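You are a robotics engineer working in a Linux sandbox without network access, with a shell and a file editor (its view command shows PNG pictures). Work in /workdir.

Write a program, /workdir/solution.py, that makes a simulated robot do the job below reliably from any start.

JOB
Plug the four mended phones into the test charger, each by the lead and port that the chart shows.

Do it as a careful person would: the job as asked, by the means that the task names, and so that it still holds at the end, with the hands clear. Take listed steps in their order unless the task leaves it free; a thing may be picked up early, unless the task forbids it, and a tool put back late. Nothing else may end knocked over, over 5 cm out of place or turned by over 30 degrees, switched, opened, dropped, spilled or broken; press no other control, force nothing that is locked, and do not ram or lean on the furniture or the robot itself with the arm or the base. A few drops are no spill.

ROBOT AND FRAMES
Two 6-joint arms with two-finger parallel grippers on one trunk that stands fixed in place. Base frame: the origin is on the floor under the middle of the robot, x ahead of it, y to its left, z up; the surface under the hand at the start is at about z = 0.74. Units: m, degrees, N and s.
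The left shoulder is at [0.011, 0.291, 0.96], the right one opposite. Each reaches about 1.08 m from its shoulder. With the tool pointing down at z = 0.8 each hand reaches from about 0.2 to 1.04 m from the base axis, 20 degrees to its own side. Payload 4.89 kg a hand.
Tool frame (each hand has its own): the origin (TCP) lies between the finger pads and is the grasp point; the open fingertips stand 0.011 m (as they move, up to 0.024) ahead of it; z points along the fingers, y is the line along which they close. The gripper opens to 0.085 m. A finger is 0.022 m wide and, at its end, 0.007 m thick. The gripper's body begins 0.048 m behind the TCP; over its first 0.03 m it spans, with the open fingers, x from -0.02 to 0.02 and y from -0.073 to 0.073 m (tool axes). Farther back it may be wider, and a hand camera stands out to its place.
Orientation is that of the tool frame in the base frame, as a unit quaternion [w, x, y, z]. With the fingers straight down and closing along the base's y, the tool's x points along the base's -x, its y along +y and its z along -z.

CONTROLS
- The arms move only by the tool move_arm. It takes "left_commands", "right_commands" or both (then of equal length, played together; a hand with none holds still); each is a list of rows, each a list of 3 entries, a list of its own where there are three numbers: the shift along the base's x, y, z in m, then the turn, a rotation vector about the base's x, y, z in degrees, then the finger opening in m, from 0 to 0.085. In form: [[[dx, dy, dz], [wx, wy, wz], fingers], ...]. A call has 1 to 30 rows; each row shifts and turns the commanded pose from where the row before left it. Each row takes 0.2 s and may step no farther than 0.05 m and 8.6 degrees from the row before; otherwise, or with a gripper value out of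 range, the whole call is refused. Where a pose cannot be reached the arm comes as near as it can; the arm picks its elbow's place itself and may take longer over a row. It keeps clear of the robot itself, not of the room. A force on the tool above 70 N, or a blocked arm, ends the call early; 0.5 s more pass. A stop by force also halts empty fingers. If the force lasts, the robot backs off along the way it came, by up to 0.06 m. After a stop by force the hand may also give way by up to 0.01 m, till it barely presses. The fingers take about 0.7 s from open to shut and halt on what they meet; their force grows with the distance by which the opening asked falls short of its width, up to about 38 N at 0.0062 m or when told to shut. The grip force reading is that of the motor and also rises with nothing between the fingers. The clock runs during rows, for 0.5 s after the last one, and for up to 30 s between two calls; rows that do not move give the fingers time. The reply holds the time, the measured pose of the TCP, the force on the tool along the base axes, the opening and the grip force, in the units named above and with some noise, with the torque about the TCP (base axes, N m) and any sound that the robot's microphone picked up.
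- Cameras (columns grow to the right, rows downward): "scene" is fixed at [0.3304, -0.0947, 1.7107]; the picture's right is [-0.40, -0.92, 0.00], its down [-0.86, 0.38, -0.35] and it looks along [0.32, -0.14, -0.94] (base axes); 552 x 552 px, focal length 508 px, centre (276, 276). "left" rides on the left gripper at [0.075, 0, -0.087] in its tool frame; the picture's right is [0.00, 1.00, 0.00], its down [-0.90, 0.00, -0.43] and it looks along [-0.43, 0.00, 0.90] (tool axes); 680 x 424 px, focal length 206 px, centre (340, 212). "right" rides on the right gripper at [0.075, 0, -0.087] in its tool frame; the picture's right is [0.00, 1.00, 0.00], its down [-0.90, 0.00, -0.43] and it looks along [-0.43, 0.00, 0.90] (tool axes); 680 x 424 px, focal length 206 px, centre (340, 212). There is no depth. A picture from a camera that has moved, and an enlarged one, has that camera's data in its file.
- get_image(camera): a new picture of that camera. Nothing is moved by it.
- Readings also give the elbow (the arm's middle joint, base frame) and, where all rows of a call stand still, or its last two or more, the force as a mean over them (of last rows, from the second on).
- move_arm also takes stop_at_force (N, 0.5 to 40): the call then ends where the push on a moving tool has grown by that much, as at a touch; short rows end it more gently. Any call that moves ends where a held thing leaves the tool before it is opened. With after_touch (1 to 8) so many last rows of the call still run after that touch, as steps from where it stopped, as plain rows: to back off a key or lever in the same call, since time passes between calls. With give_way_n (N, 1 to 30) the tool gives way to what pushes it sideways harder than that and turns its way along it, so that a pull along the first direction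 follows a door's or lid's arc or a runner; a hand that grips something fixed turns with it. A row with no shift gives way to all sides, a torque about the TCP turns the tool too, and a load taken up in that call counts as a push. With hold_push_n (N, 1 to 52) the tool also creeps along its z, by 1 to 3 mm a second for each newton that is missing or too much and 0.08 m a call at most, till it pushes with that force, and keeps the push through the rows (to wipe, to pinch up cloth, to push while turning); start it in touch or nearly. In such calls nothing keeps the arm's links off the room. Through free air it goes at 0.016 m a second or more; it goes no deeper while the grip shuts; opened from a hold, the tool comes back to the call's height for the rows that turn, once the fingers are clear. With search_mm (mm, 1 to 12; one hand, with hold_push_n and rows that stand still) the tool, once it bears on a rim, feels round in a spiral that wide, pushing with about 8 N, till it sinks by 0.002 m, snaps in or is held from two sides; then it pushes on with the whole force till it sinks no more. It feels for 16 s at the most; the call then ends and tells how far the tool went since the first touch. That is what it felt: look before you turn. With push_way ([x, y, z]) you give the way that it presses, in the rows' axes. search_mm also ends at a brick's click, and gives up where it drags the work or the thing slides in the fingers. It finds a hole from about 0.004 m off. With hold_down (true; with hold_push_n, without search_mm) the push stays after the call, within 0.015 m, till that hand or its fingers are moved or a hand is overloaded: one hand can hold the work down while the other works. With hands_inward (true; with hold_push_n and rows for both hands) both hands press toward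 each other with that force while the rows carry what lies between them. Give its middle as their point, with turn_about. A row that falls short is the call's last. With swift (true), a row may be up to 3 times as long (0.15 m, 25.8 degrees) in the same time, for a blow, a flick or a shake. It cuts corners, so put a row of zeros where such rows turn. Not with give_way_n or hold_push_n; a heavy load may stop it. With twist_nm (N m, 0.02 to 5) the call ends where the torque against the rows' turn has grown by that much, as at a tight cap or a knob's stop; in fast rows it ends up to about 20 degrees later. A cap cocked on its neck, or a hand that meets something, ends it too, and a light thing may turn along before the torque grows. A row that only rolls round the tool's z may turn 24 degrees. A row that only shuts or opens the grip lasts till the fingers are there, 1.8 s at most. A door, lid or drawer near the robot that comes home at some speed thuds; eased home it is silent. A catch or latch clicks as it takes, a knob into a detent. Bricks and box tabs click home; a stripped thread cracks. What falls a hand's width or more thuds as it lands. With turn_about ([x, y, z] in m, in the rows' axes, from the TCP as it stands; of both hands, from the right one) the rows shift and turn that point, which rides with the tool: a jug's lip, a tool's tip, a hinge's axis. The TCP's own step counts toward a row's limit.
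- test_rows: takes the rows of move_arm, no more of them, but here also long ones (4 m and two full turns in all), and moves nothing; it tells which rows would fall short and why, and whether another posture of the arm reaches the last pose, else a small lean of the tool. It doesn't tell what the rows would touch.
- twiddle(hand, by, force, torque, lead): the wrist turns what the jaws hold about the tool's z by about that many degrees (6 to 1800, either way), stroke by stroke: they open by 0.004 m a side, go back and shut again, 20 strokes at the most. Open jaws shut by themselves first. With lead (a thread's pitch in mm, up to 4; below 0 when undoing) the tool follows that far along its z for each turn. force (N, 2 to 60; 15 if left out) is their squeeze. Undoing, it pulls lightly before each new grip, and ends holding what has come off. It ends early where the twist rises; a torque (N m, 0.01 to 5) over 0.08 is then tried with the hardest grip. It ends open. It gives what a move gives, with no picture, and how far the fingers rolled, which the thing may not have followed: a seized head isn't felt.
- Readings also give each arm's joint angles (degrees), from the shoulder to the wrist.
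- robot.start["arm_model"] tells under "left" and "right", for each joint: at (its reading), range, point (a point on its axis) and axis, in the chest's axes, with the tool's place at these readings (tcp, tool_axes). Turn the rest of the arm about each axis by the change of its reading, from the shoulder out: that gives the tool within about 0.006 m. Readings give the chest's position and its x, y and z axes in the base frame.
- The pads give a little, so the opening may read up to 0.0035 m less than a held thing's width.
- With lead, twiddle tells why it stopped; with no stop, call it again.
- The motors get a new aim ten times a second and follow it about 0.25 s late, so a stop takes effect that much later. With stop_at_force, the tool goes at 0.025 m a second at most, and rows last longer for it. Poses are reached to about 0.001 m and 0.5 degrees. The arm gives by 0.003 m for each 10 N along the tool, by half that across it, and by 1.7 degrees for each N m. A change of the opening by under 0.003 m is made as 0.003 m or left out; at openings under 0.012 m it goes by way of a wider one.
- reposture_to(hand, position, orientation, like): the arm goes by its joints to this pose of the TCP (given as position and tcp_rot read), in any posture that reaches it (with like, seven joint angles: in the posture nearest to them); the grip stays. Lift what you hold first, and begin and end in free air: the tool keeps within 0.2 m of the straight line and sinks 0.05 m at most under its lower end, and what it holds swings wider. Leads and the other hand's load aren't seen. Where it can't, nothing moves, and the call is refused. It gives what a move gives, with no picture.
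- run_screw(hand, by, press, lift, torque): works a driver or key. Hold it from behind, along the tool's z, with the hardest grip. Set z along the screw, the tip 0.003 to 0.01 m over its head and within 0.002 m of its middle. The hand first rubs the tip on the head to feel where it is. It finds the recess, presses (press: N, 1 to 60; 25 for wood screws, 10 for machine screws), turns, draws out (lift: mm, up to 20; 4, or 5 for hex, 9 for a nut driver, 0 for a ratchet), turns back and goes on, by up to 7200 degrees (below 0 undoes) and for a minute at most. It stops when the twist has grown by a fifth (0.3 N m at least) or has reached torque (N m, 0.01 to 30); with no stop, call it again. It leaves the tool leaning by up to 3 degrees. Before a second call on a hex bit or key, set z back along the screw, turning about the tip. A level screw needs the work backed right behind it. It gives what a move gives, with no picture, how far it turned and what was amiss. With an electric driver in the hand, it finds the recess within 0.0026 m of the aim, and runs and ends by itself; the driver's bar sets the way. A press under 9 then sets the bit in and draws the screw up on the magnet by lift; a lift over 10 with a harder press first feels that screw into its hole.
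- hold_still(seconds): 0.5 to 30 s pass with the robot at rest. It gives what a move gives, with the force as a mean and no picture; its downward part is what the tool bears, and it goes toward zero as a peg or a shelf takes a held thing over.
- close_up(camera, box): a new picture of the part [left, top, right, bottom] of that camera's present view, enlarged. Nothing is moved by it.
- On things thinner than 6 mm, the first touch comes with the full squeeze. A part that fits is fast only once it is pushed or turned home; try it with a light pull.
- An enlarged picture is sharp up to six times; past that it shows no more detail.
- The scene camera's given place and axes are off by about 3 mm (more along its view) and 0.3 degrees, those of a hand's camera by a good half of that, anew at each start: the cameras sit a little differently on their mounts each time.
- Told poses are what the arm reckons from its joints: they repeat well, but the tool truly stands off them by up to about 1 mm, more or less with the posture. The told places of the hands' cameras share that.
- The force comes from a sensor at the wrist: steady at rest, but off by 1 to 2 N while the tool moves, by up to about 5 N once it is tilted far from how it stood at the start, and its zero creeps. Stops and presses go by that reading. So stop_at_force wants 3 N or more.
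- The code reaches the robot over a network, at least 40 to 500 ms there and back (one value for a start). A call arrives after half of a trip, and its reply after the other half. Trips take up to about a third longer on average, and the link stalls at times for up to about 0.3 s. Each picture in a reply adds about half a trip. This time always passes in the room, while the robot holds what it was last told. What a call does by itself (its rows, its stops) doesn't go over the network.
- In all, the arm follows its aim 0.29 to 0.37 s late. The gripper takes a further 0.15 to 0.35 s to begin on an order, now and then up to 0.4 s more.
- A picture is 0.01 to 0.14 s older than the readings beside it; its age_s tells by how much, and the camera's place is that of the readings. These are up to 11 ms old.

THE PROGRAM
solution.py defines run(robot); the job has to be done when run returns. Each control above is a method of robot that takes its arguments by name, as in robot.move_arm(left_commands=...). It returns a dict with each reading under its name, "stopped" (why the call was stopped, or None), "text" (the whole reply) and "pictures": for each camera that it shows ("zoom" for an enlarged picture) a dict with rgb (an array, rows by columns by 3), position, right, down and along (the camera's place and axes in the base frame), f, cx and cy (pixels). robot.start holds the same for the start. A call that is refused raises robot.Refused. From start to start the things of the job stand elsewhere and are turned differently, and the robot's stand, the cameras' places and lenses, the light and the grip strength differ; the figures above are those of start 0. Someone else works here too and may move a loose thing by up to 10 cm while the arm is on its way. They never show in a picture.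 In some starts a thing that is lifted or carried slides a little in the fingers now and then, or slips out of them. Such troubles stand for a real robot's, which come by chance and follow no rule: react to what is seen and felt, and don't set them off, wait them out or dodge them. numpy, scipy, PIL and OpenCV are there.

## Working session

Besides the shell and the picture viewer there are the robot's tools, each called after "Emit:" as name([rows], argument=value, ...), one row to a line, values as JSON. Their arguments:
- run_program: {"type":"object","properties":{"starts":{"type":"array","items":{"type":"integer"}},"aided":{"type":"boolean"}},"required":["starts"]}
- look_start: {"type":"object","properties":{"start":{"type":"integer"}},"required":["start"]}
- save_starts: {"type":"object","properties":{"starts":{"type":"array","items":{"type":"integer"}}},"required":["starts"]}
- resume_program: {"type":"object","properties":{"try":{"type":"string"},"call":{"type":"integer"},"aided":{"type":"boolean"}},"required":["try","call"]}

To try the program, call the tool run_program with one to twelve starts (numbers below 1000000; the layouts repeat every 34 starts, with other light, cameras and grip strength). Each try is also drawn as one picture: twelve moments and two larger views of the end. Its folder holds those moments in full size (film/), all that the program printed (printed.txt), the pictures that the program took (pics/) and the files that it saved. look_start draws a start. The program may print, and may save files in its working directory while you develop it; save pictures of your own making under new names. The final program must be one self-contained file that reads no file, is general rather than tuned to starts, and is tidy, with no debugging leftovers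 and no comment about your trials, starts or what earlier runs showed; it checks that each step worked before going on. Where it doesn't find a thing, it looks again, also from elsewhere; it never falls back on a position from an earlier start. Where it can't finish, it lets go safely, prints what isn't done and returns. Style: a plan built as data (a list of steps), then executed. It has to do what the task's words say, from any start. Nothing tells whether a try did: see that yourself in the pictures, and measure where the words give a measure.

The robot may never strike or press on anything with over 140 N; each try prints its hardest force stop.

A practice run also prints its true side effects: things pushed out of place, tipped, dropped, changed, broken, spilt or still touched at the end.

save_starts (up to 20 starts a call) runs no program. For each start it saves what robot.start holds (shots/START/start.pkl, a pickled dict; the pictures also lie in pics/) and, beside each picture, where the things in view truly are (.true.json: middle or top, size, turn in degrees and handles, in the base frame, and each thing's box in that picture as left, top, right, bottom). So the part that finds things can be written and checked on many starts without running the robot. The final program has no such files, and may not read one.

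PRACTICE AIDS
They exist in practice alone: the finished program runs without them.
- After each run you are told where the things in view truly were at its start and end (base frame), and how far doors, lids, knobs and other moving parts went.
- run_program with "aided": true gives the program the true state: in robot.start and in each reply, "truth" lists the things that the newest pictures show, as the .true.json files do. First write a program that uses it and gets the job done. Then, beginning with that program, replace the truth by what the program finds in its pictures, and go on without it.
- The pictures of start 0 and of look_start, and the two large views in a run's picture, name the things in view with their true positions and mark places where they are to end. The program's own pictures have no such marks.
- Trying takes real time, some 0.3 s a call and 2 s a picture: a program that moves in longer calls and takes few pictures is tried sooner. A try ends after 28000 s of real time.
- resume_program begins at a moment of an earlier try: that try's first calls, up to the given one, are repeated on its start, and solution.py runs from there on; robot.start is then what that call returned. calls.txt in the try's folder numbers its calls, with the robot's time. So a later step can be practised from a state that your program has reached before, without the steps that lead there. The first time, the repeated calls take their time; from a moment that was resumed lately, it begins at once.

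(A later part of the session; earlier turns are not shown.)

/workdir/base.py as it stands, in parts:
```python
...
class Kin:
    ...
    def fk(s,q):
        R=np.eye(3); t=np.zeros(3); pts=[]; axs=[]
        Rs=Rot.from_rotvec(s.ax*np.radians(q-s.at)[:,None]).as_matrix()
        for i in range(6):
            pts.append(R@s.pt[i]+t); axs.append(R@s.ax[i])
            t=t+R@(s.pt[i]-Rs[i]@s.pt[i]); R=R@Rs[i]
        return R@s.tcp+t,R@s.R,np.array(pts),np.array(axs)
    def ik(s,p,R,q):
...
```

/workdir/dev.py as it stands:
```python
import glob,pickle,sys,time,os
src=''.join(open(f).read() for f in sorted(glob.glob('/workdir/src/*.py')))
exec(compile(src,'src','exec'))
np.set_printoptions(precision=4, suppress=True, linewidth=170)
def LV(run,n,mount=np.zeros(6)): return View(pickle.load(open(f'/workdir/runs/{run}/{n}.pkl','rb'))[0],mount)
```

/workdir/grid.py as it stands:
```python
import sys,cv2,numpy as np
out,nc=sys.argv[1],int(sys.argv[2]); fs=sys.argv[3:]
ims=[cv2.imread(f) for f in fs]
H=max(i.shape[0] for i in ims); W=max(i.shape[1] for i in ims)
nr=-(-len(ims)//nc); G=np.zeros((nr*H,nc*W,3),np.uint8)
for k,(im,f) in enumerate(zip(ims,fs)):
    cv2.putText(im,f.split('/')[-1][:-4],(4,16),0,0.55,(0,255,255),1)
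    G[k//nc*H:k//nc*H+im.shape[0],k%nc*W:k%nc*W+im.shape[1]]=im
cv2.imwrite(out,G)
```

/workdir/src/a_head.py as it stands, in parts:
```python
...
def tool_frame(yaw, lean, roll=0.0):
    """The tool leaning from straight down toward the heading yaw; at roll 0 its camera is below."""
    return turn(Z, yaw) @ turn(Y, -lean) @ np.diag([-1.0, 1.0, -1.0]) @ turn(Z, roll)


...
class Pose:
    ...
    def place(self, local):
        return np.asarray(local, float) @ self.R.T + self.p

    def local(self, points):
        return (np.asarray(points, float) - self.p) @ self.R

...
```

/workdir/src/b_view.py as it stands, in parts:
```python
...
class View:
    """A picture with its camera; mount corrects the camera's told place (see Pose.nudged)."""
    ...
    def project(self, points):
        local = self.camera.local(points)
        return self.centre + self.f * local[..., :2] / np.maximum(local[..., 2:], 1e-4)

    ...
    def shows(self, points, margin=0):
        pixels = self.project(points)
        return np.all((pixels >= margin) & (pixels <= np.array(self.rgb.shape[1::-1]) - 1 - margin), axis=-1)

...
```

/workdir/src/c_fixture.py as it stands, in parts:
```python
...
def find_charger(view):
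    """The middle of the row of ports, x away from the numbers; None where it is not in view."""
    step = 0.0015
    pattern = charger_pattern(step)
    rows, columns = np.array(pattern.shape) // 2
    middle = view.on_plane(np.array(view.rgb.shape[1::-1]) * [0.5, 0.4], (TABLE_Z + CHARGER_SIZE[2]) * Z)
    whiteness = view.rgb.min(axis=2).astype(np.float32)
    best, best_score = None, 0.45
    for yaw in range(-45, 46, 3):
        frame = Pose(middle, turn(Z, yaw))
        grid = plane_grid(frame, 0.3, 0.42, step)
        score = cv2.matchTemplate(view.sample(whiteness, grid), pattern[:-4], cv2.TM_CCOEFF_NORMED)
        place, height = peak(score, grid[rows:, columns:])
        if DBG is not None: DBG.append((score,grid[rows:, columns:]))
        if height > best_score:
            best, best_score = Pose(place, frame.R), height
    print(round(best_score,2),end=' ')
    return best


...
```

```bash
cd /workdir/runs/011_start0; cut -c1-480 log.txt; python ../../grid.py /workdir/tmp/a.png 3 a_l.png a_r.png b_l.png s0_l.png s1_l.png l0.png
```

```text
to right [ 0.6291 -0.1395  0.761 ] err [-0.0015 -0.      0.0049] 0.2 stopped in row 8 (right hand): the force on the tool changed by as much as was asked; the commanded pose now lies on the row's line, as far along as the tool got [  15.2   36.1  111.1  161.9   92.9 -169. ]
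touch [0.6276, -0.1395, 0.7659] [0.38, 0.48, -0.02]
w 0.0132 [0.6276, -0.1398, 0.7668] [0.46, 0.57, -0.26] 37.8
off [ 0.0228  0.     -0.0274]
free0 tip mm [ 0.6 -0.6 10.9] rot [-0.2  0.3  0.1] F [1.7, 0.5, -0.6] [-0.02, 0.09, -0.07] 0.0132 None
free1 tip mm [ 0.5 -0.7 11.1] rot [-0.2  0.3  0.1] F [1.63, 0.43, -0.65] [-0.02, 0.1, -0.07] 0.0132 None
free2 tip mm [ 0.5 -0.7 11. ] rot [-0.2  0.3  0.1] F [1.67, 0.47, -0.65] [-0.03, 0.06, -0.06] 0.0132 None
free3 tip mm [ 0.5 -0.8 11. ] rot [-0.2  0.3  0.1] F [1.72, 0.44, -0.65] [-0.02, 0.09, -0.06] 0.0132 None
[ 17.6  50.5  99.1 223.6 106.8   4.6]
x+.3 tip mm [ 0.5 -0.7 11. ] rot [-0.2  0.3  0.1] F [2.0, 0.7, -1.0] [-0.03, 0.06, -0.09] 0.0132 None
x+.3 tip mm [ 1.2  0.1 10.8] rot [-0.2  0.3  0.1] F [1.5, 0.5, -0.9] [-0.02, 0.02, -0.07] 0.0132 None
x+.3 tip mm [ 1.2  0.1 10.8] rot [-0.2  0.3  0.1] F [1.7, 0.2, -0.9] [-0.01, 0.01, -0.02] 0.0132 None
x+.3 tip mm [ 2.1 -0.5 10.7] rot [-0.2  0.3  0.1] F [1.5, 0.7, -0.7] [-0.01, 0.05, -0.1] 0.0132 None
x-.3 tip mm [ 2.1 -0.5 10.7] rot [-0.2  0.3  0.1] F [1.1, 0.7, -0.9] [-0.01, 0.01, -0.1] 0.0132 None
x-.3 tip mm [ 1.2  0.1 10.9] rot [-0.2  0.3  0.1] F [2.2, 0.3, -0.8] [0.0, 0.06, -0.03] 0.0132 None
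x-.3 tip mm [ 1.2  0.  10.8] rot [-0.2  0.3  0.1] F [1.7, 0.5, -0.9] [-0.01, 0.01, -0.06] 0.0132 None
x-.3 tip mm [ 1.2  0.  10.8] rot [-0.2  0.3  0.1] F [1.8, 0.1, -0.9] [0.0, 0.03, -0.01] 0.0132 None
y+.3 tip mm [ 1.2  0.  10.8] rot [-0.2  0.3  0.1] F [1.5, 0.4, -1.0] [0.0, 0.0, -0.05] 0.0132 None
y+.3 tip mm [ 1.2  0.  10.8] rot [-0.2  0.3  0.1] F [1.7, 0.5, -0.8] [-0.01, 0.03, -0.05] 0.0129 None
y+.3 tip mm [ 0.2  0.5 10.7] rot [-0.2  0.3  0.1] F [2.0, 0.3, -1.2] [0.0, -0.02, -0.04] 0.0129 None
y+.3 tip mm [ 0.6  1.3 10.6] rot [-0.2  0.3  0.1] F [1.7, 0.0, -1.0] [0.0, 0.01, -0.01] 0.0129 None
y-.3 tip mm [ 0.3  0.4 10.5] rot [-0.2  0.3  0.1] F [1.8, 0.1, -0.9] [-0.01, 0.02, -0.03] 0.0129 None
y-.3 tip mm [ 0.3  0.4 10.5] rot [-0.2  0.3  0.1] F [1.7, 0.1, -0.7] [0.0, 0.05, -0.03] 0.0129 None
y-.3 tip mm [ 0.3  0.4 10.5] rot [-0.2  0.3  0.1] F [1.9, 0.1, -1.0] [0.0, 0.02, -0.03] 0.0129 None
y-.3 tip mm [ 1.  -0.1 10.6] rot [-0.2  0.3  0.1] F [1.3, 0.5, -0.4] [-0.03, 0.07, -0.08] 0.0129 None
at 0 0 tip mm [ 1.2 -0.2  3.7] rot [-0.2  0.3  0.1] F [1.6, 0.4, -0.6] [0.0, 0.06, -0.05] 0.0129 None
   down tip mm [ 0.7  0.1 -0.9] rot [-0.1 -0.   0.2] F [1.1, 0.7, 3.5] [-0.01, -0.07, -0.08] 0.0129 None
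at 1 0 tip mm [ 1.7 -0.6  3.1] rot [-0.1  0.1  0.2] F [1.8, 0.6, -1.5] [-0.01, -0.04, -0.1] 0.0129 None
   down tip mm [ 1.6 -0.6 -0.2] rot [-0.1 -0.2  0.2] F [1.3, 0.8, 3.7] [-0.05, -0.06, -0.11] 0.0129 None
at 2 0 tip mm [2.7 0.1 3. ] rot [-0.1  0.1  0.2] F [1.3, 0.7, -1.0] [-0.03, -0.03, -0.09] 0.0129 None
   down tip mm [ 2.7 -0.2 -0.3] rot [-0.1 -0.2  0.2] F [1.6, 0.3, 3.6] [-0.04, -0.05, -0.04] 0.0129 None
at -1 0 tip mm [ 0.1 -0.3  3.7] rot [-0.1  0.1  0.2] F [1.9, 0.6, -1.5] [0.0, -0.05, -0.08] 0.0129 None
   down tip mm [-0.2 -0.4 -0.7] rot [-0.1 -0.3  0.1] F [1.3, 0.2, 3.8] [-0.01, -0.1, -0.03] 0.0129 None
at -2 0 tip mm [-1.5  0.1  3.1] rot [-0.1  0.1  0.2] F [1.4, 0.8, -1.6] [-0.02, -0.07, -0.11] 0.0129 None
   down tip mm [-1.6 -0.1 -0.5] rot [-0.1 -0.2  0.1] F [1.9, 0.5, 3.6] [0.0, -0.09, -0.03] 0.0129 None
at 0 1 tip mm [0.4 0.4 3.2] rot [-0.1  0.1  0.2] F [1.6, 0.5, -1.0] [-0.03, -0.01, -0.08] 0.0129 None
   down tip mm [ 0.3  0.9 -0.8] rot [-0.1 -0.3  0.1] F [0.9, 0.8, 4.3] [-0.02, -0.08, -0.09] 0.0129 None
at 0 2 tip mm [0.7 2.  3.2] rot [-0.1  0.1  0.2] F [1.5, 0.9, -1.5] [-0.02, -0.07, -0.14] 0.0129 None
   down tip mm [ 0.7  2.  -0.7] rot [-0.  -0.2  0.3] F [1.5, 0.4, 3.5] [-0.01, -0.08, -0.06] 0.0129 None
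at 0 -1 tip mm [ 0.3 -1.5  3.5] rot [-0.1  0.1  0.2] F [1.7, 0.8, -1.5] [-0.04, -0.08, -0.1] 0.0129 None
   down tip mm [ 0.  -1.3 -0. ] rot [-0.1 -0.3  0.1] F [1.4, 1.1, 3.3] [-0.06, -0.15, -0.15] 0.0129 None
at 0 -2 tip mm [ 0.5 -1.7  2.8] rot [-0.1  0.1  0.2] F [1.2, 1.1, -1.7] [-0.01, -0.11, -0.15] 0.0129 None
   down tip mm [ 0.5 -2.6 -0.2] rot [-0.1 -0.2  0.1] F [1.6, 0.5, 3.2] [-0.02, -0.1, -0.08] 0.0129 None
search 0.0015 0.001 1 18 None None 120.6 .3, 4.6] | right_elbow: [0.3789, -0.307, 1.2171] | right joints allow a turn about the tool's z of: [170.0, -180.0] | the right tool went since the first touch: [-0.0048, 0.0024, -0.0022] | chest position: [-0.0002, -0.0002, 0.96] | chest axes: [[1.0, 0.0, 0.0002], [0.0, 1.0, 0.0001], [-0.0002, -0.0001, 1.0]]
 -> tip mm [-2.5  3.1 -2.3] rot [-0.2 -0.8 -0.5] F [3.5, -4.79, 6.92] [-0.14, -0.26, -0.16] 0.0129 None
to right [ 0.7773 -0.1206  0.9308] err [-0.0003  0.0022 -0.005 ] 1.1 None [ 18.4  50.5  99.1 223.7 107.7   5. ]
  out None
search -0.0015 -0.0015 1 18 snap stopped in row 10 (right hand): it sank and bears again, or is held from two sides; the commanded pose is now the measured one 141.7  since the first touch: [0.0004, 0.0034, -0.0068] | chest position: [-0.0002, -0.0001, 0.96] | chest axes: [[1.0, 0.0, 0.0001], [0.0, 1.0, 0.0], [-0.0001, 0.0, 1.0]] | heard: snap | stopped in row 10 (right hand): it sank and bears again, or is held from two sides; the commanded pose is now the measured one
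 -> tip mm [-1.4  0.9 -6.5] rot [ 0.1 -1.2 -0.5] F [1.62, 1.25, -0.18] [-0.03, 0.06, -0.12] 0.0129 None
  out None
```

View /workdir/tmp/a.png

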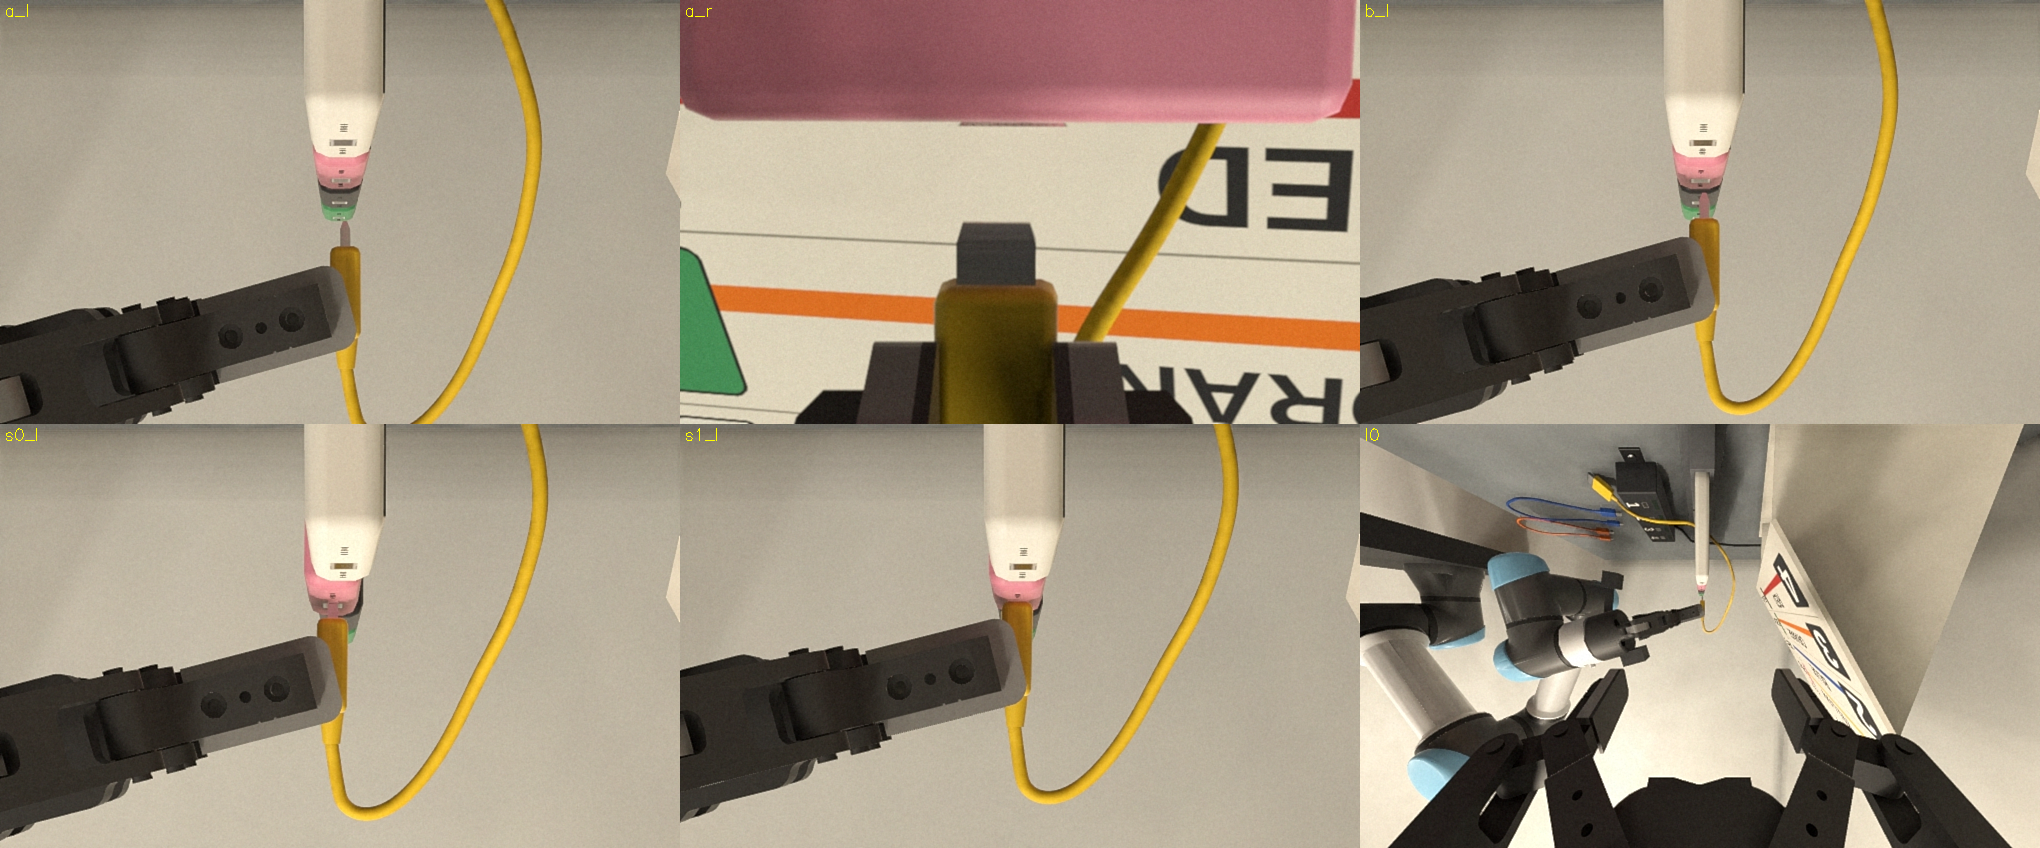

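```bash
cd /workdir; sed -i '/if DBG is not None/d; /print(round(best_score/d; s/best, best_score = None, 0.45/best, best_score = None, 0.7/' src/c_fixture.py; cat > tmp/t2.py <<'EOF'
exec(open('/workdir/dev.py').read())
import json
M=pickle.load(open('tmp/mounts.pkl','rb'))
for run in sorted(M):
    T=pickle.load(open(f'runs/{run}/truth0.pkl','rb')); T=T if isinstance(T,list) else T['things']
    C=pickle.load(open(f'runs/{run}/C.pkl','rb'))
    v=LV(run,'over2',M[run]); v1=LV(run,'over',M[run])
    def hs(v,p):
        if not v.shows(np.array(p),2): return '      -      '
        u,w=v.project(np.array(p)).round().astype(int); c=v.rgb[w-1:w+2,u-1:u+2].reshape(-1,3).mean(0)
        h=cv2.cvtColor((c/255).astype(np.float32)[None,None],cv2.COLOR_RGB2HSV)[0,0]; return f'{h[0]:4.0f} {h[1]:.2f} {h[2]:.2f}'
    out=[]
    for c in LEAD_COLOURS:
        t=[t for t in T if t['name']==f'wide {c} plug']
        out.append(hs(v,np.array(t[0]['centre'])+[0,0,.004]) if t else '      -      ')
    print(run[9:].rjust(2),'|'.join(out),'|tab',hs(v1,C+[-0.1,-0.27,-0.036]),'|flo',hs(v1,[0.1,0,0]),'|foam',hs(v1,C+[-0.05,0.27,-0.025]),'|pink',hs(v1,C+[0.07,0.06,0.1]))
for s in range(34):
    for f in glob.glob(f'shots/{s}/pics/*.true.json'):
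        for t in json.load(open(f))['things']:
            if 'chart' in t['name'] and 'charge' in t['name']: print(s,t); break
EOF
python tmp/t2.py 2>&1 | cut -c1-230 | head -40
```

```text
 1   46 0.70 0.84| 222 0.62 0.61|  24 0.83 0.73|   3 0.55 0.74 |tab  154 0.04 0.40 |flo       -       |foam  353 0.24 0.63 |pink  350 0.40 0.69
10   52 0.68 1.00| 221 0.60 0.75|  22 0.82 0.84|   5 0.59 1.00 |tab   32 0.08 0.42 |flo       -       |foam    2 0.29 0.66 |pink  353 0.43 0.74
12   46 0.68 0.86| 221 0.62 0.60|  24 0.82 0.76|   4 0.57 0.74 |tab  146 0.04 0.38 |flo       -       |foam  357 0.24 0.56 |pink  350 0.40 0.62
15   51 0.60 1.00| 221 0.64 0.76|  24 0.81 0.92|   2 0.63 0.90 |tab  194 0.03 0.51 |flo       -       |foam  353 0.23 0.77 |pink  346 0.40 0.77
20   43 0.77 0.97| 221 0.58 0.61|  23 0.85 0.86|   5 0.70 0.82 |tab   45 0.11 0.36 |flo       -       |foam    5 0.33 0.60 |pink  355 0.45 0.64
21   50 0.75 1.00| 220 0.67 0.77|  25 0.80 0.99|   3 0.55 0.97 |tab  186 0.06 0.47 |flo       -       |foam  351 0.22 0.73 |pink  347 0.38 0.76
24   45 0.66 0.77| 220 0.59 0.52|  24 0.84 0.65|   6 0.57 0.70 |tab   30 0.16 0.37 |flo       -       |foam    3 0.25 0.57 |pink  354 0.40 0.57
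28   53 0.69 0.92| 219 0.69 0.78|  27 0.79 0.81|   2 0.57 0.81 |tab  195 0.15 0.49 |flo       -       |foam  336 0.17 0.64 |pink  341 0.35 0.60
 3   45 0.67 0.98| 221 0.62 0.71|  24 0.81 0.96|   3 0.54 0.88 |tab  180 0.02 0.51 |flo       -       |foam  354 0.25 0.74 |pink  349 0.41 0.67
31   45 0.73 0.82| 222 0.62 0.57|  23 0.82 0.58|   3 0.59 0.73 |tab  124 0.02 0.35 |flo       -       |foam  356 0.25 0.57 |pink  350 0.42 0.59
32   47 0.70 0.86| 221 0.60 0.62|  24 0.83 0.74|   4 0.54 0.79 |tab  149 0.04 0.37 |flo       -       |foam  357 0.24 0.57 |pink  350 0.40 0.60
 5   44 0.76 0.81| 221 0.63 0.55|  23 0.84 0.74|   4 0.60 0.73 |tab   41 0.03 0.32 |flo       -       |foam  359 0.29 0.46 |pink  352 0.44 0.54
```

```bash
cd /workdir; python grid.py tmp/a.png 3 runs/008_start{1,3,5,21,28,31}/chart.png
```

```text
(no output)
```

View /workdir/tmp/a.png

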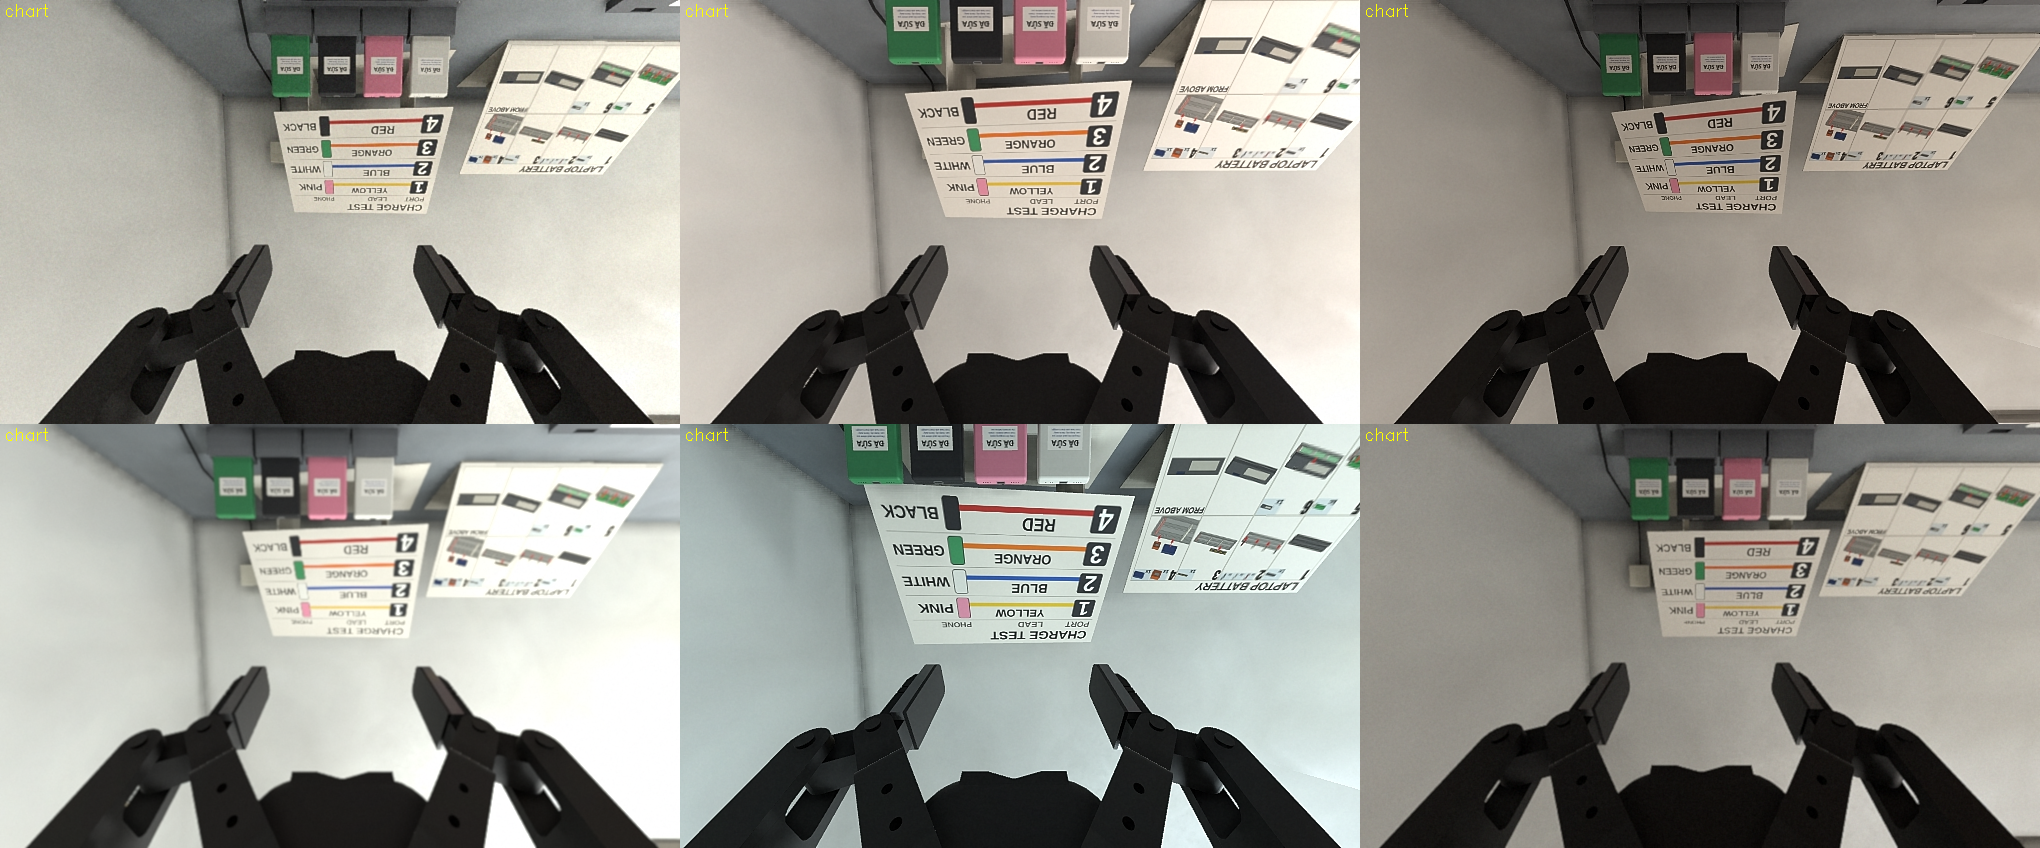

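```bash
cd /workdir; cat > tmp/t3.py <<'EOF'
exec(open('/workdir/dev.py').read())
from base import Kin
st=pickle.load(open('shots/0/start.pkl','rb')); K=Kin(st,'right'); print(K.rng)
ims=[]
for run,n in (('009_start0','h0'),('009_start0','h1'),('011_start0','l0'),('011_start0','a_l')):
    pic,r=pickle.load(open(f'runs/{run}/{n}.pkl','rb')); v=View(pic)
    q=r['right_tcp_rot']; T=Pose(np.array(r['right_position']),Rotation.from_quat([*q[1:],q[0]]).as_matrix()); w=r['right_width']
    S=[]
    for s in (-1,1):
        for x in (-1,1):
            S+=[(x*.011,s*(w/2+.0035),.024,.0005),(x*.008,s*(w/2+.010),-.002,.005),(x*.008,s*(w/2+.022),-.028,.009),(x*.008,s*(w/2+.04),-.05,.012)]
    S+=[(0,0,-.085,.04),(0,0,-.125,.042),(0,0,-.17,.042),(0,0,-.22,.045),(.081,0,-.1,.021),(-.052,0,-.108,.026)]
    S=np.array(S); P=T.place(S[:,:3]); rad=list(S[:,3])
    _,_,pts,axs=K.fk(np.array(r['right_joint angles'])[[0,1,3,4,5,6]]); print(T.local(pts).round(3)[3:],(axs@T.R).round(2)[3:])
    P=np.vstack([P,pts[3:]]); rad+=[.06]*3
    k=4 if n!='a_l' else 1
    im=cv2.resize(v.rgb[:,:,::-1],None,fx=k,fy=k,interpolation=cv2.INTER_CUBIC); im=np.clip(im*1.5,0,255).astype(np.uint8)
    for p,r_ in zip(P,rad):
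        u=(v.project(p)+.5)*k; cv2.circle(im,tuple(u.astype(int).tolist()),int(max(1,k*r_*v.f/v.camera.local(p)[2])),(0,0,255),1)
    c=((v.project(T.place([0,0,-.16]))*k).astype(int)) if k>1 else (340,212)
    im=cv2.copyMakeBorder(im,400,400,400,400,0); ims.append(im[c[1]+400-330:c[1]+400+330,c[0]+400-400:c[0]+800][::-1,::-1])
cv2.imwrite('tmp/a.png',np.vstack([np.hstack(ims[:2]),np.hstack(ims[2:])]))
EOF
PYTHONPATH=. python tmp/t3.py
```

```text
Traceback (most recent call last):
  File "/workdir/tmp/t3.py", line 1, in <module>
    exec(open('/workdir/dev.py').read())
    ~~~~^^^^^^^^^^^^^^^^^^^^^^^^^^^^^^^^
  File "<string>", line 3, in <module>
  File "src", line 9, in <module>
ModuleNotFoundError: No module named 'cv2'
```

View /workdir/tmp/a.png

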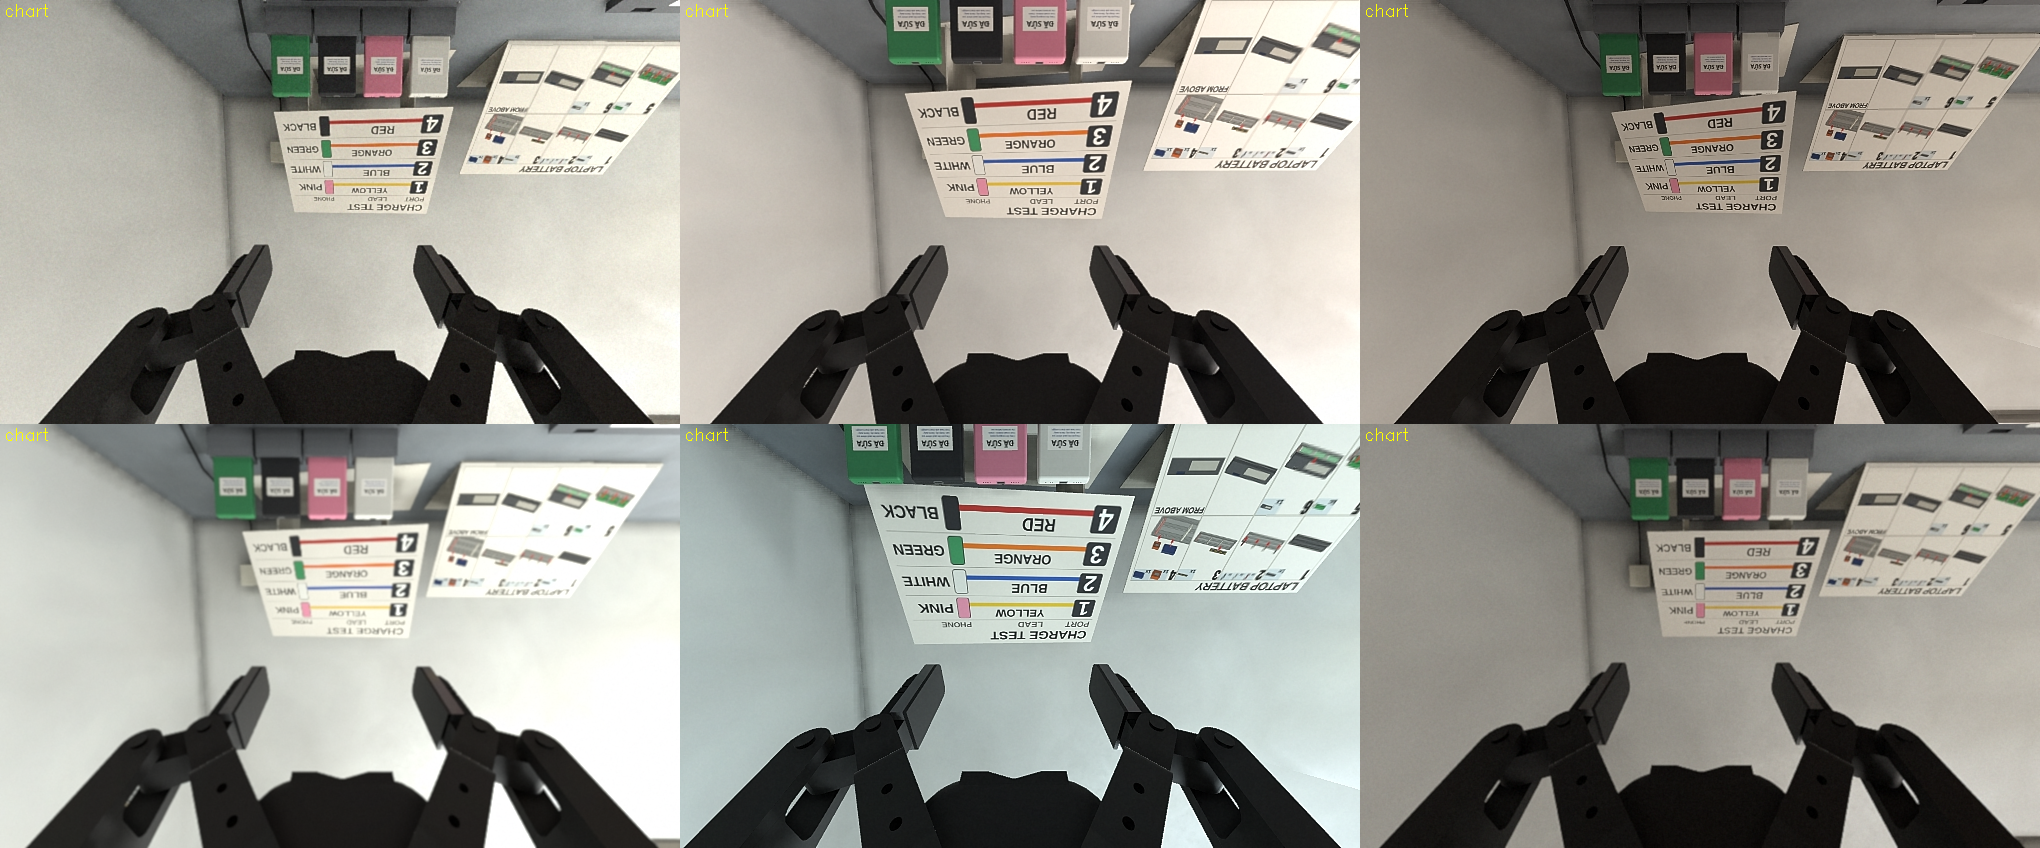

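```bash
cd /workdir; sed -i '1a sys.path.insert(0,"/workdir")' dev.py; python tmp/t3.py
```

```text
[[-170.  170.]
 [ -95.  112.]
 [   2.  164.]
 [ -66.  273.]
 [-170.  170.]
 [-175.  175.]]Traceback (most recent call last):
  File "/workdir/tmp/t3.py", line 7, in <module>
    q=r['right_tcp_rot']; T=Pose(np.array(r['right_position']),Rotation.from_quat([*q[1:],q[0]]).as_matrix()); w=r['right_width']
      ~^^^^^^^^^^^^^^^^^
KeyError: 'right_tcp_rot'
```

```bash
cd /workdir; python - <<'EOF'
import pickle
for f in ('009_start0/h0','011_start0/a_l'):
    pic,r=pickle.load(open(f'runs/{f}.pkl','rb')); print({k:(v if k!='rgb' else v.shape) for k,v in pic.items()}); print(r)
EOF
python - <<'EOF'
import re
s=open('/workdir/tmp/t3.py').read()
s=s.replace("for run,n in (('009_start0','h0'),('009_start0','h1'),('011_start0','l0'),('011_start0','a_l')):","for run,n,T,w in (('009_start0','h0',Pose(np.array([.62,-.12,.92]),tool_frame(0,0)),.02),('009_start0','h1',Pose(np.array([.62,-.12,.92]),tool_frame(90,0)),.02),('011_start0','l0',Pose(np.array([.7807,-.1247,.9244]),tool_frame(0,75)),.013),('011_start0','a_l',Pose(np.array([.7807,-.1247,.9244]),tool_frame(0,75)),.013)):")
s=re.sub(r"    q=r\['right_tcp_rot.*\n","",s)
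s=s.replace("np.array(r['right_joint angles'])[[0,1,3,4,5,6]]","K.ik(T.p,T.R,[10,33,79,150,90,10])")
open('/workdir/tmp/t3.py','w').write(s)
EOF
python tmp/t3.py
```

```text
{'position': array([0.6196, 0.3073, 0.888 ]), 'right': array([1.    , 0.0026, 0.0037]), 'down': array([-0.0039,  0.0964,  0.9954]), 'along': array([ 0.0023, -0.9954,  0.0964]), 'f': 206.0, 'cx': 340.0, 'cy': 212.0, 'age_s': 0.046, 'rgb': (424, 680, 3)}
{'stopped': None, 'text': 'taken', 'taken': '', 'truth': [{'name': 'yellow lead', 'centre': [0.534, -0.126, 0.743], 'corners': [[0.478, -0.101, 0.742], [0.493, -0.163, 0.746], [0.618, -0.14, 0.744], [0.607, -0.094, 0.745]], 'top_z': 0.746}, {'name': 'wide yellow plug', 'centre': [0.627, -0.091, 0.744], 'size': [0.017, 0.009, 0.043], 'yaw': -80.0, 'tilt': 90, 'foot_top_z': [0.74, 0.749]}, {'name': 'slim yellow plug', 'centre': [0.636, -0.139, 0.744], 'size': [0.013, 0.008, 0.038], 'yaw': -86.0, 'tilt': 90, 'foot_top_z': [0.74, 0.748]}, {'name': 'blue lead', 'centre': [0.534, -0.196, 0.742], 'corners': [[0.48, -0.219, 0.742], [0.606, -0.239, 0.744], [0.616, -0.189, 0.744], [0.482, -0.164, 0.742]], 'top_z': 0.744}, {'name': 'wide blue plug', 'centre': [0.636, -0.194, 0.744], 'size': [0.017, 0.009, 0.043], 'yaw': -104.0, 'tilt': 90, 'foot_top_z': [0.74, 0.749]}, {'name': 'slim blue plug', 'centre': [0.624, -0.243, 0.744], 'size': [0.013, 0.008, 0.038], 'yaw': -104.0, 'tilt': 90, 'foot_top_z': [0.74, 0.748]}, {'name': 'orange lead', 'centre': [0.483, -0.274, 0.742], 'corners': [[0.427, -0.29, 0.741], [0.549, -0.325, 0.744], [0.564, -0.277, 0.744], [0.445, -0.228, 0.742]], 'top_z': 0.744}, {'name': 'wide orange plug', 'centre': [0.584, -0.284, 0.744], 'size': [0.017, 0.009, 0.043], 'yaw': -110.0, 'tilt': 90, 'foot_top_z': [0.74, 0.749]}, {'name': 'slim orange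 plug', 'centre': [0.566, -0.331, 0.744], 'size': [0.013, 0.008, 0.038], 'yaw': -110.0, 'tilt': 90, 'foot_top_z': [0.74, 0.748]}, {'name': 'red lead', 'centre': [0.644, 0.032, 0.742], 'corners': [[0.59, 0.06, 0.742], [0.596, -0.002, 0.742], [0.726, 0.013, 0.744], [0.72, 0.063, 0.744]], 'top_z': 0.744}, {'name': 'wide red plug', 'centre': [0.741, 0.064, 0.744], 'size': [0.017, 0.009, 0.043], 'yaw': -86.0, 'tilt': 90, 'foot_top_z': [0.74, 0.749]}, {'name': 'slim red plug', 'centre': [0.744, 0.014, 0.744], 'size': [0.013, 0.008, 0.038], 'yaw': -86.0, 'tilt': 90, 'foot_top_z': [0.74, 0.748]}, {'name': 'bridge contact', 'centre': [0.622, 0.169, 0.755], 'size': [0.004, 0.04, 0.018], 'yaw': -90.0, 'tilt': 0, 'foot_top_z': [0.746, 0.764]}, {'name': 'connector', 'centre': [0.686, 0.173, 0.758], 'size': [0.034, 0.006, 0.024], 'yaw': -90.0, 'tilt': 0, 'foot_top_z': [0.746, 0.77]}, {'name': 'minus contact', 'centre': [0.556, 0.169, 0.755], 'size': [0.004, 0.04, 0.018], 'yaw': -90.0, 'tilt': 0, 'foot_top_z': [0.746, 0.764]}, {'name': 'plus contact', 'centre': [0.622, 0.121, 0.755], 'size': [0.004, 0.04, 0.018], 'yaw': -90.0, 'tilt': 0, 'foot_top_z': [0.746, 0.764]}]}
{'position': array([0.8009, 0.2045, 0.9156]), 'right': array([ 1.e+00, -2.e-04, -6.e-04]), 'down': array([7.000e-04, 1.337e-01, 9.910e-01]), 'along': array([-2.000e-04, -9.910e-01,  1.337e-01]), 'f': 1230.5, 'cx': 331.0, 'cy': 459.8, 'age_s': 0.051, 'rgb': (424, 680, 3)}
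{'stopped': None, 'text': '5.97 times; it has an f, cx and cy of its own', '5.97 times; it has an f, cx and cy of its own': '', 'truth': [{'name': 'yellow lead', 'centre': [0.795, -0.103, 0.852], 'corners': [[0.685, -0.107, 0.766], [0.685, -0.107, 0.766], [0.839, -0.117, 0.928], [0.848, -0.091, 0.878]], 'top_z': 0.954}, {'name': 'wide yellow plug', 'centre': [0.669, -0.1, 0.754], 'size': [0.017, 0.009, 0.043], 'yaw': -124.0, 'tilt': 56, 'foot_top_z': [0.736, 0.773]}, {'name': 'slim yellow plug', 'centre': [0.804, -0.125, 0.916], 'size': [0.013, 0.008, 0.038], 'yaw': 92.0, 'tilt': 0, 'foot_top_z': [0.897, 0.935]}, {'name': 'blue lead', 'centre': [0.534, -0.196, 0.742], 'corners': [[0.48, -0.219, 0.742], [0.606, -0.239, 0.744], [0.616, -0.189, 0.744], [0.482, -0.164, 0.742]], 'top_z': 0.744}, {'name': 'wide blue plug', 'centre': [0.636, -0.194, 0.744], 'size': [0.017, 0.009, 0.043], 'yaw': -104.0, 'tilt': 90, 'foot_top_z': [0.74, 0.749]}, {'name': 'slim blue plug', 'centre': [0.624, -0.243, 0.744], 'size': [0.013, 0.008, 0.038], 'yaw': -104.0, 'tilt': 90, 'foot_top_z': [0.74, 0.748]}, {'name': 'orange lead', 'centre': [0.483, -0.274, 0.742], 'corners': [[0.427, -0.29, 0.741], [0.549, -0.325, 0.744], [0.564, -0.277, 0.744], [0.445, -0.228, 0.742]], 'top_z': 0.744}, {'name': 'wide orange plug', 'centre': [0.584, -0.284, 0.744], 'size': [0.017, 0.009, 0.043], 'yaw': -110.0, 'tilt': 90, 'foot_top_z': [0.74, 0.749]}, {'name': 'slim orange plug', 'centre': [0.566, -0.331, 0.744], 'size': [0.013, 0.008, 0.038], 'yaw': -110.0, 'tilt': 90, 'foot_top_z': [0.74, 0.748]}, {'name': 'red lead', 'centre': [0.644, 0.032, 0.742], 'corners': [[0.59, 0.06, 0.742], [0.596, -0.002, 0.742], [0.726, 0.013, 0.744], [0.72, 0.063, 0.744]], 'top_z': 0.744}, {'name': 'wide red plug', 'centre': [0.741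, 0.064, 0.744], 'size': [0.017, 0.009, 0.043], 'yaw': -86.0, 'tilt': 90, 'foot_top_z': [0.74, 0.749]}, {'name': 'slim red plug', 'centre': [0.744, 0.014, 0.744], 'size': [0.013, 0.008, 0.038], 'yaw': -86.0, 'tilt': 90, 'foot_top_z': [0.74, 0.748]}, {'name': 'pink phone', 'centre': [0.803, -0.124, 0.816], 'size': [0.068, 0.014, 0.14], 'yaw': -90.0, 'tilt': 0, 'foot_top_z': [0.746, 0.886]}, {'name': 'black phone', 'centre': [0.803, -0.206, 0.816], 'size': [0.068, 0.014, 0.14], 'yaw': -90.0, 'tilt': 0, 'foot_top_z': [0.746, 0.886]}, {'name': 'white phone', 'centre': [0.803, -0.042, 0.816], 'size': [0.068, 0.014, 0.14], 'yaw': -90.0, 'tilt': 0, 'foot_top_z': [0.746, 0.886]}, {'name': 'green phone', 'centre': [0.803, -0.288, 0.816], 'size': [0.068, 0.014, 0.14], 'yaw': -90.0, 'tilt': 0, 'foot_top_z': [0.746, 0.886]}]}
[[-170.  170.]
 [ -95.  112.]
 [   2.  164.]
 [ -66.  273.]
 [-170.  170.]
 [-175.  175.]]
[[ 0.061 -0.15  -0.242]
 [ 0.096 -0.028 -0.242]
 [ 0.    -0.    -0.142]] [[-0.28 -0.96  0.  ]
 [ 0.96 -0.28 -0.  ]
 [-0.    0.    1.  ]]
[[ 0.15   0.061 -0.242]
 [ 0.028  0.096 -0.242]
 [ 0.    -0.    -0.142]] [[ 0.96 -0.28  0.  ]
 [ 0.28  0.96 -0.  ]
 [-0.    0.    1.  ]]
[[ 0.09  -0.129 -0.205]
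 [ 0.1   -0.008 -0.242]
 [ 0.    -0.    -0.142]] [[-0.08 -0.95  0.29]
 [ 1.   -0.08 -0.  ]
 [-0.   -0.    1.  ]]
[[ 0.09  -0.129 -0.205]
 [ 0.1   -0.008 -0.242]
 [ 0.    -0.    -0.142]] [[-0.08 -0.95  0.29]
 [ 1.   -0.08 -0.  ]
 [-0.   -0.    1.  ]]
```

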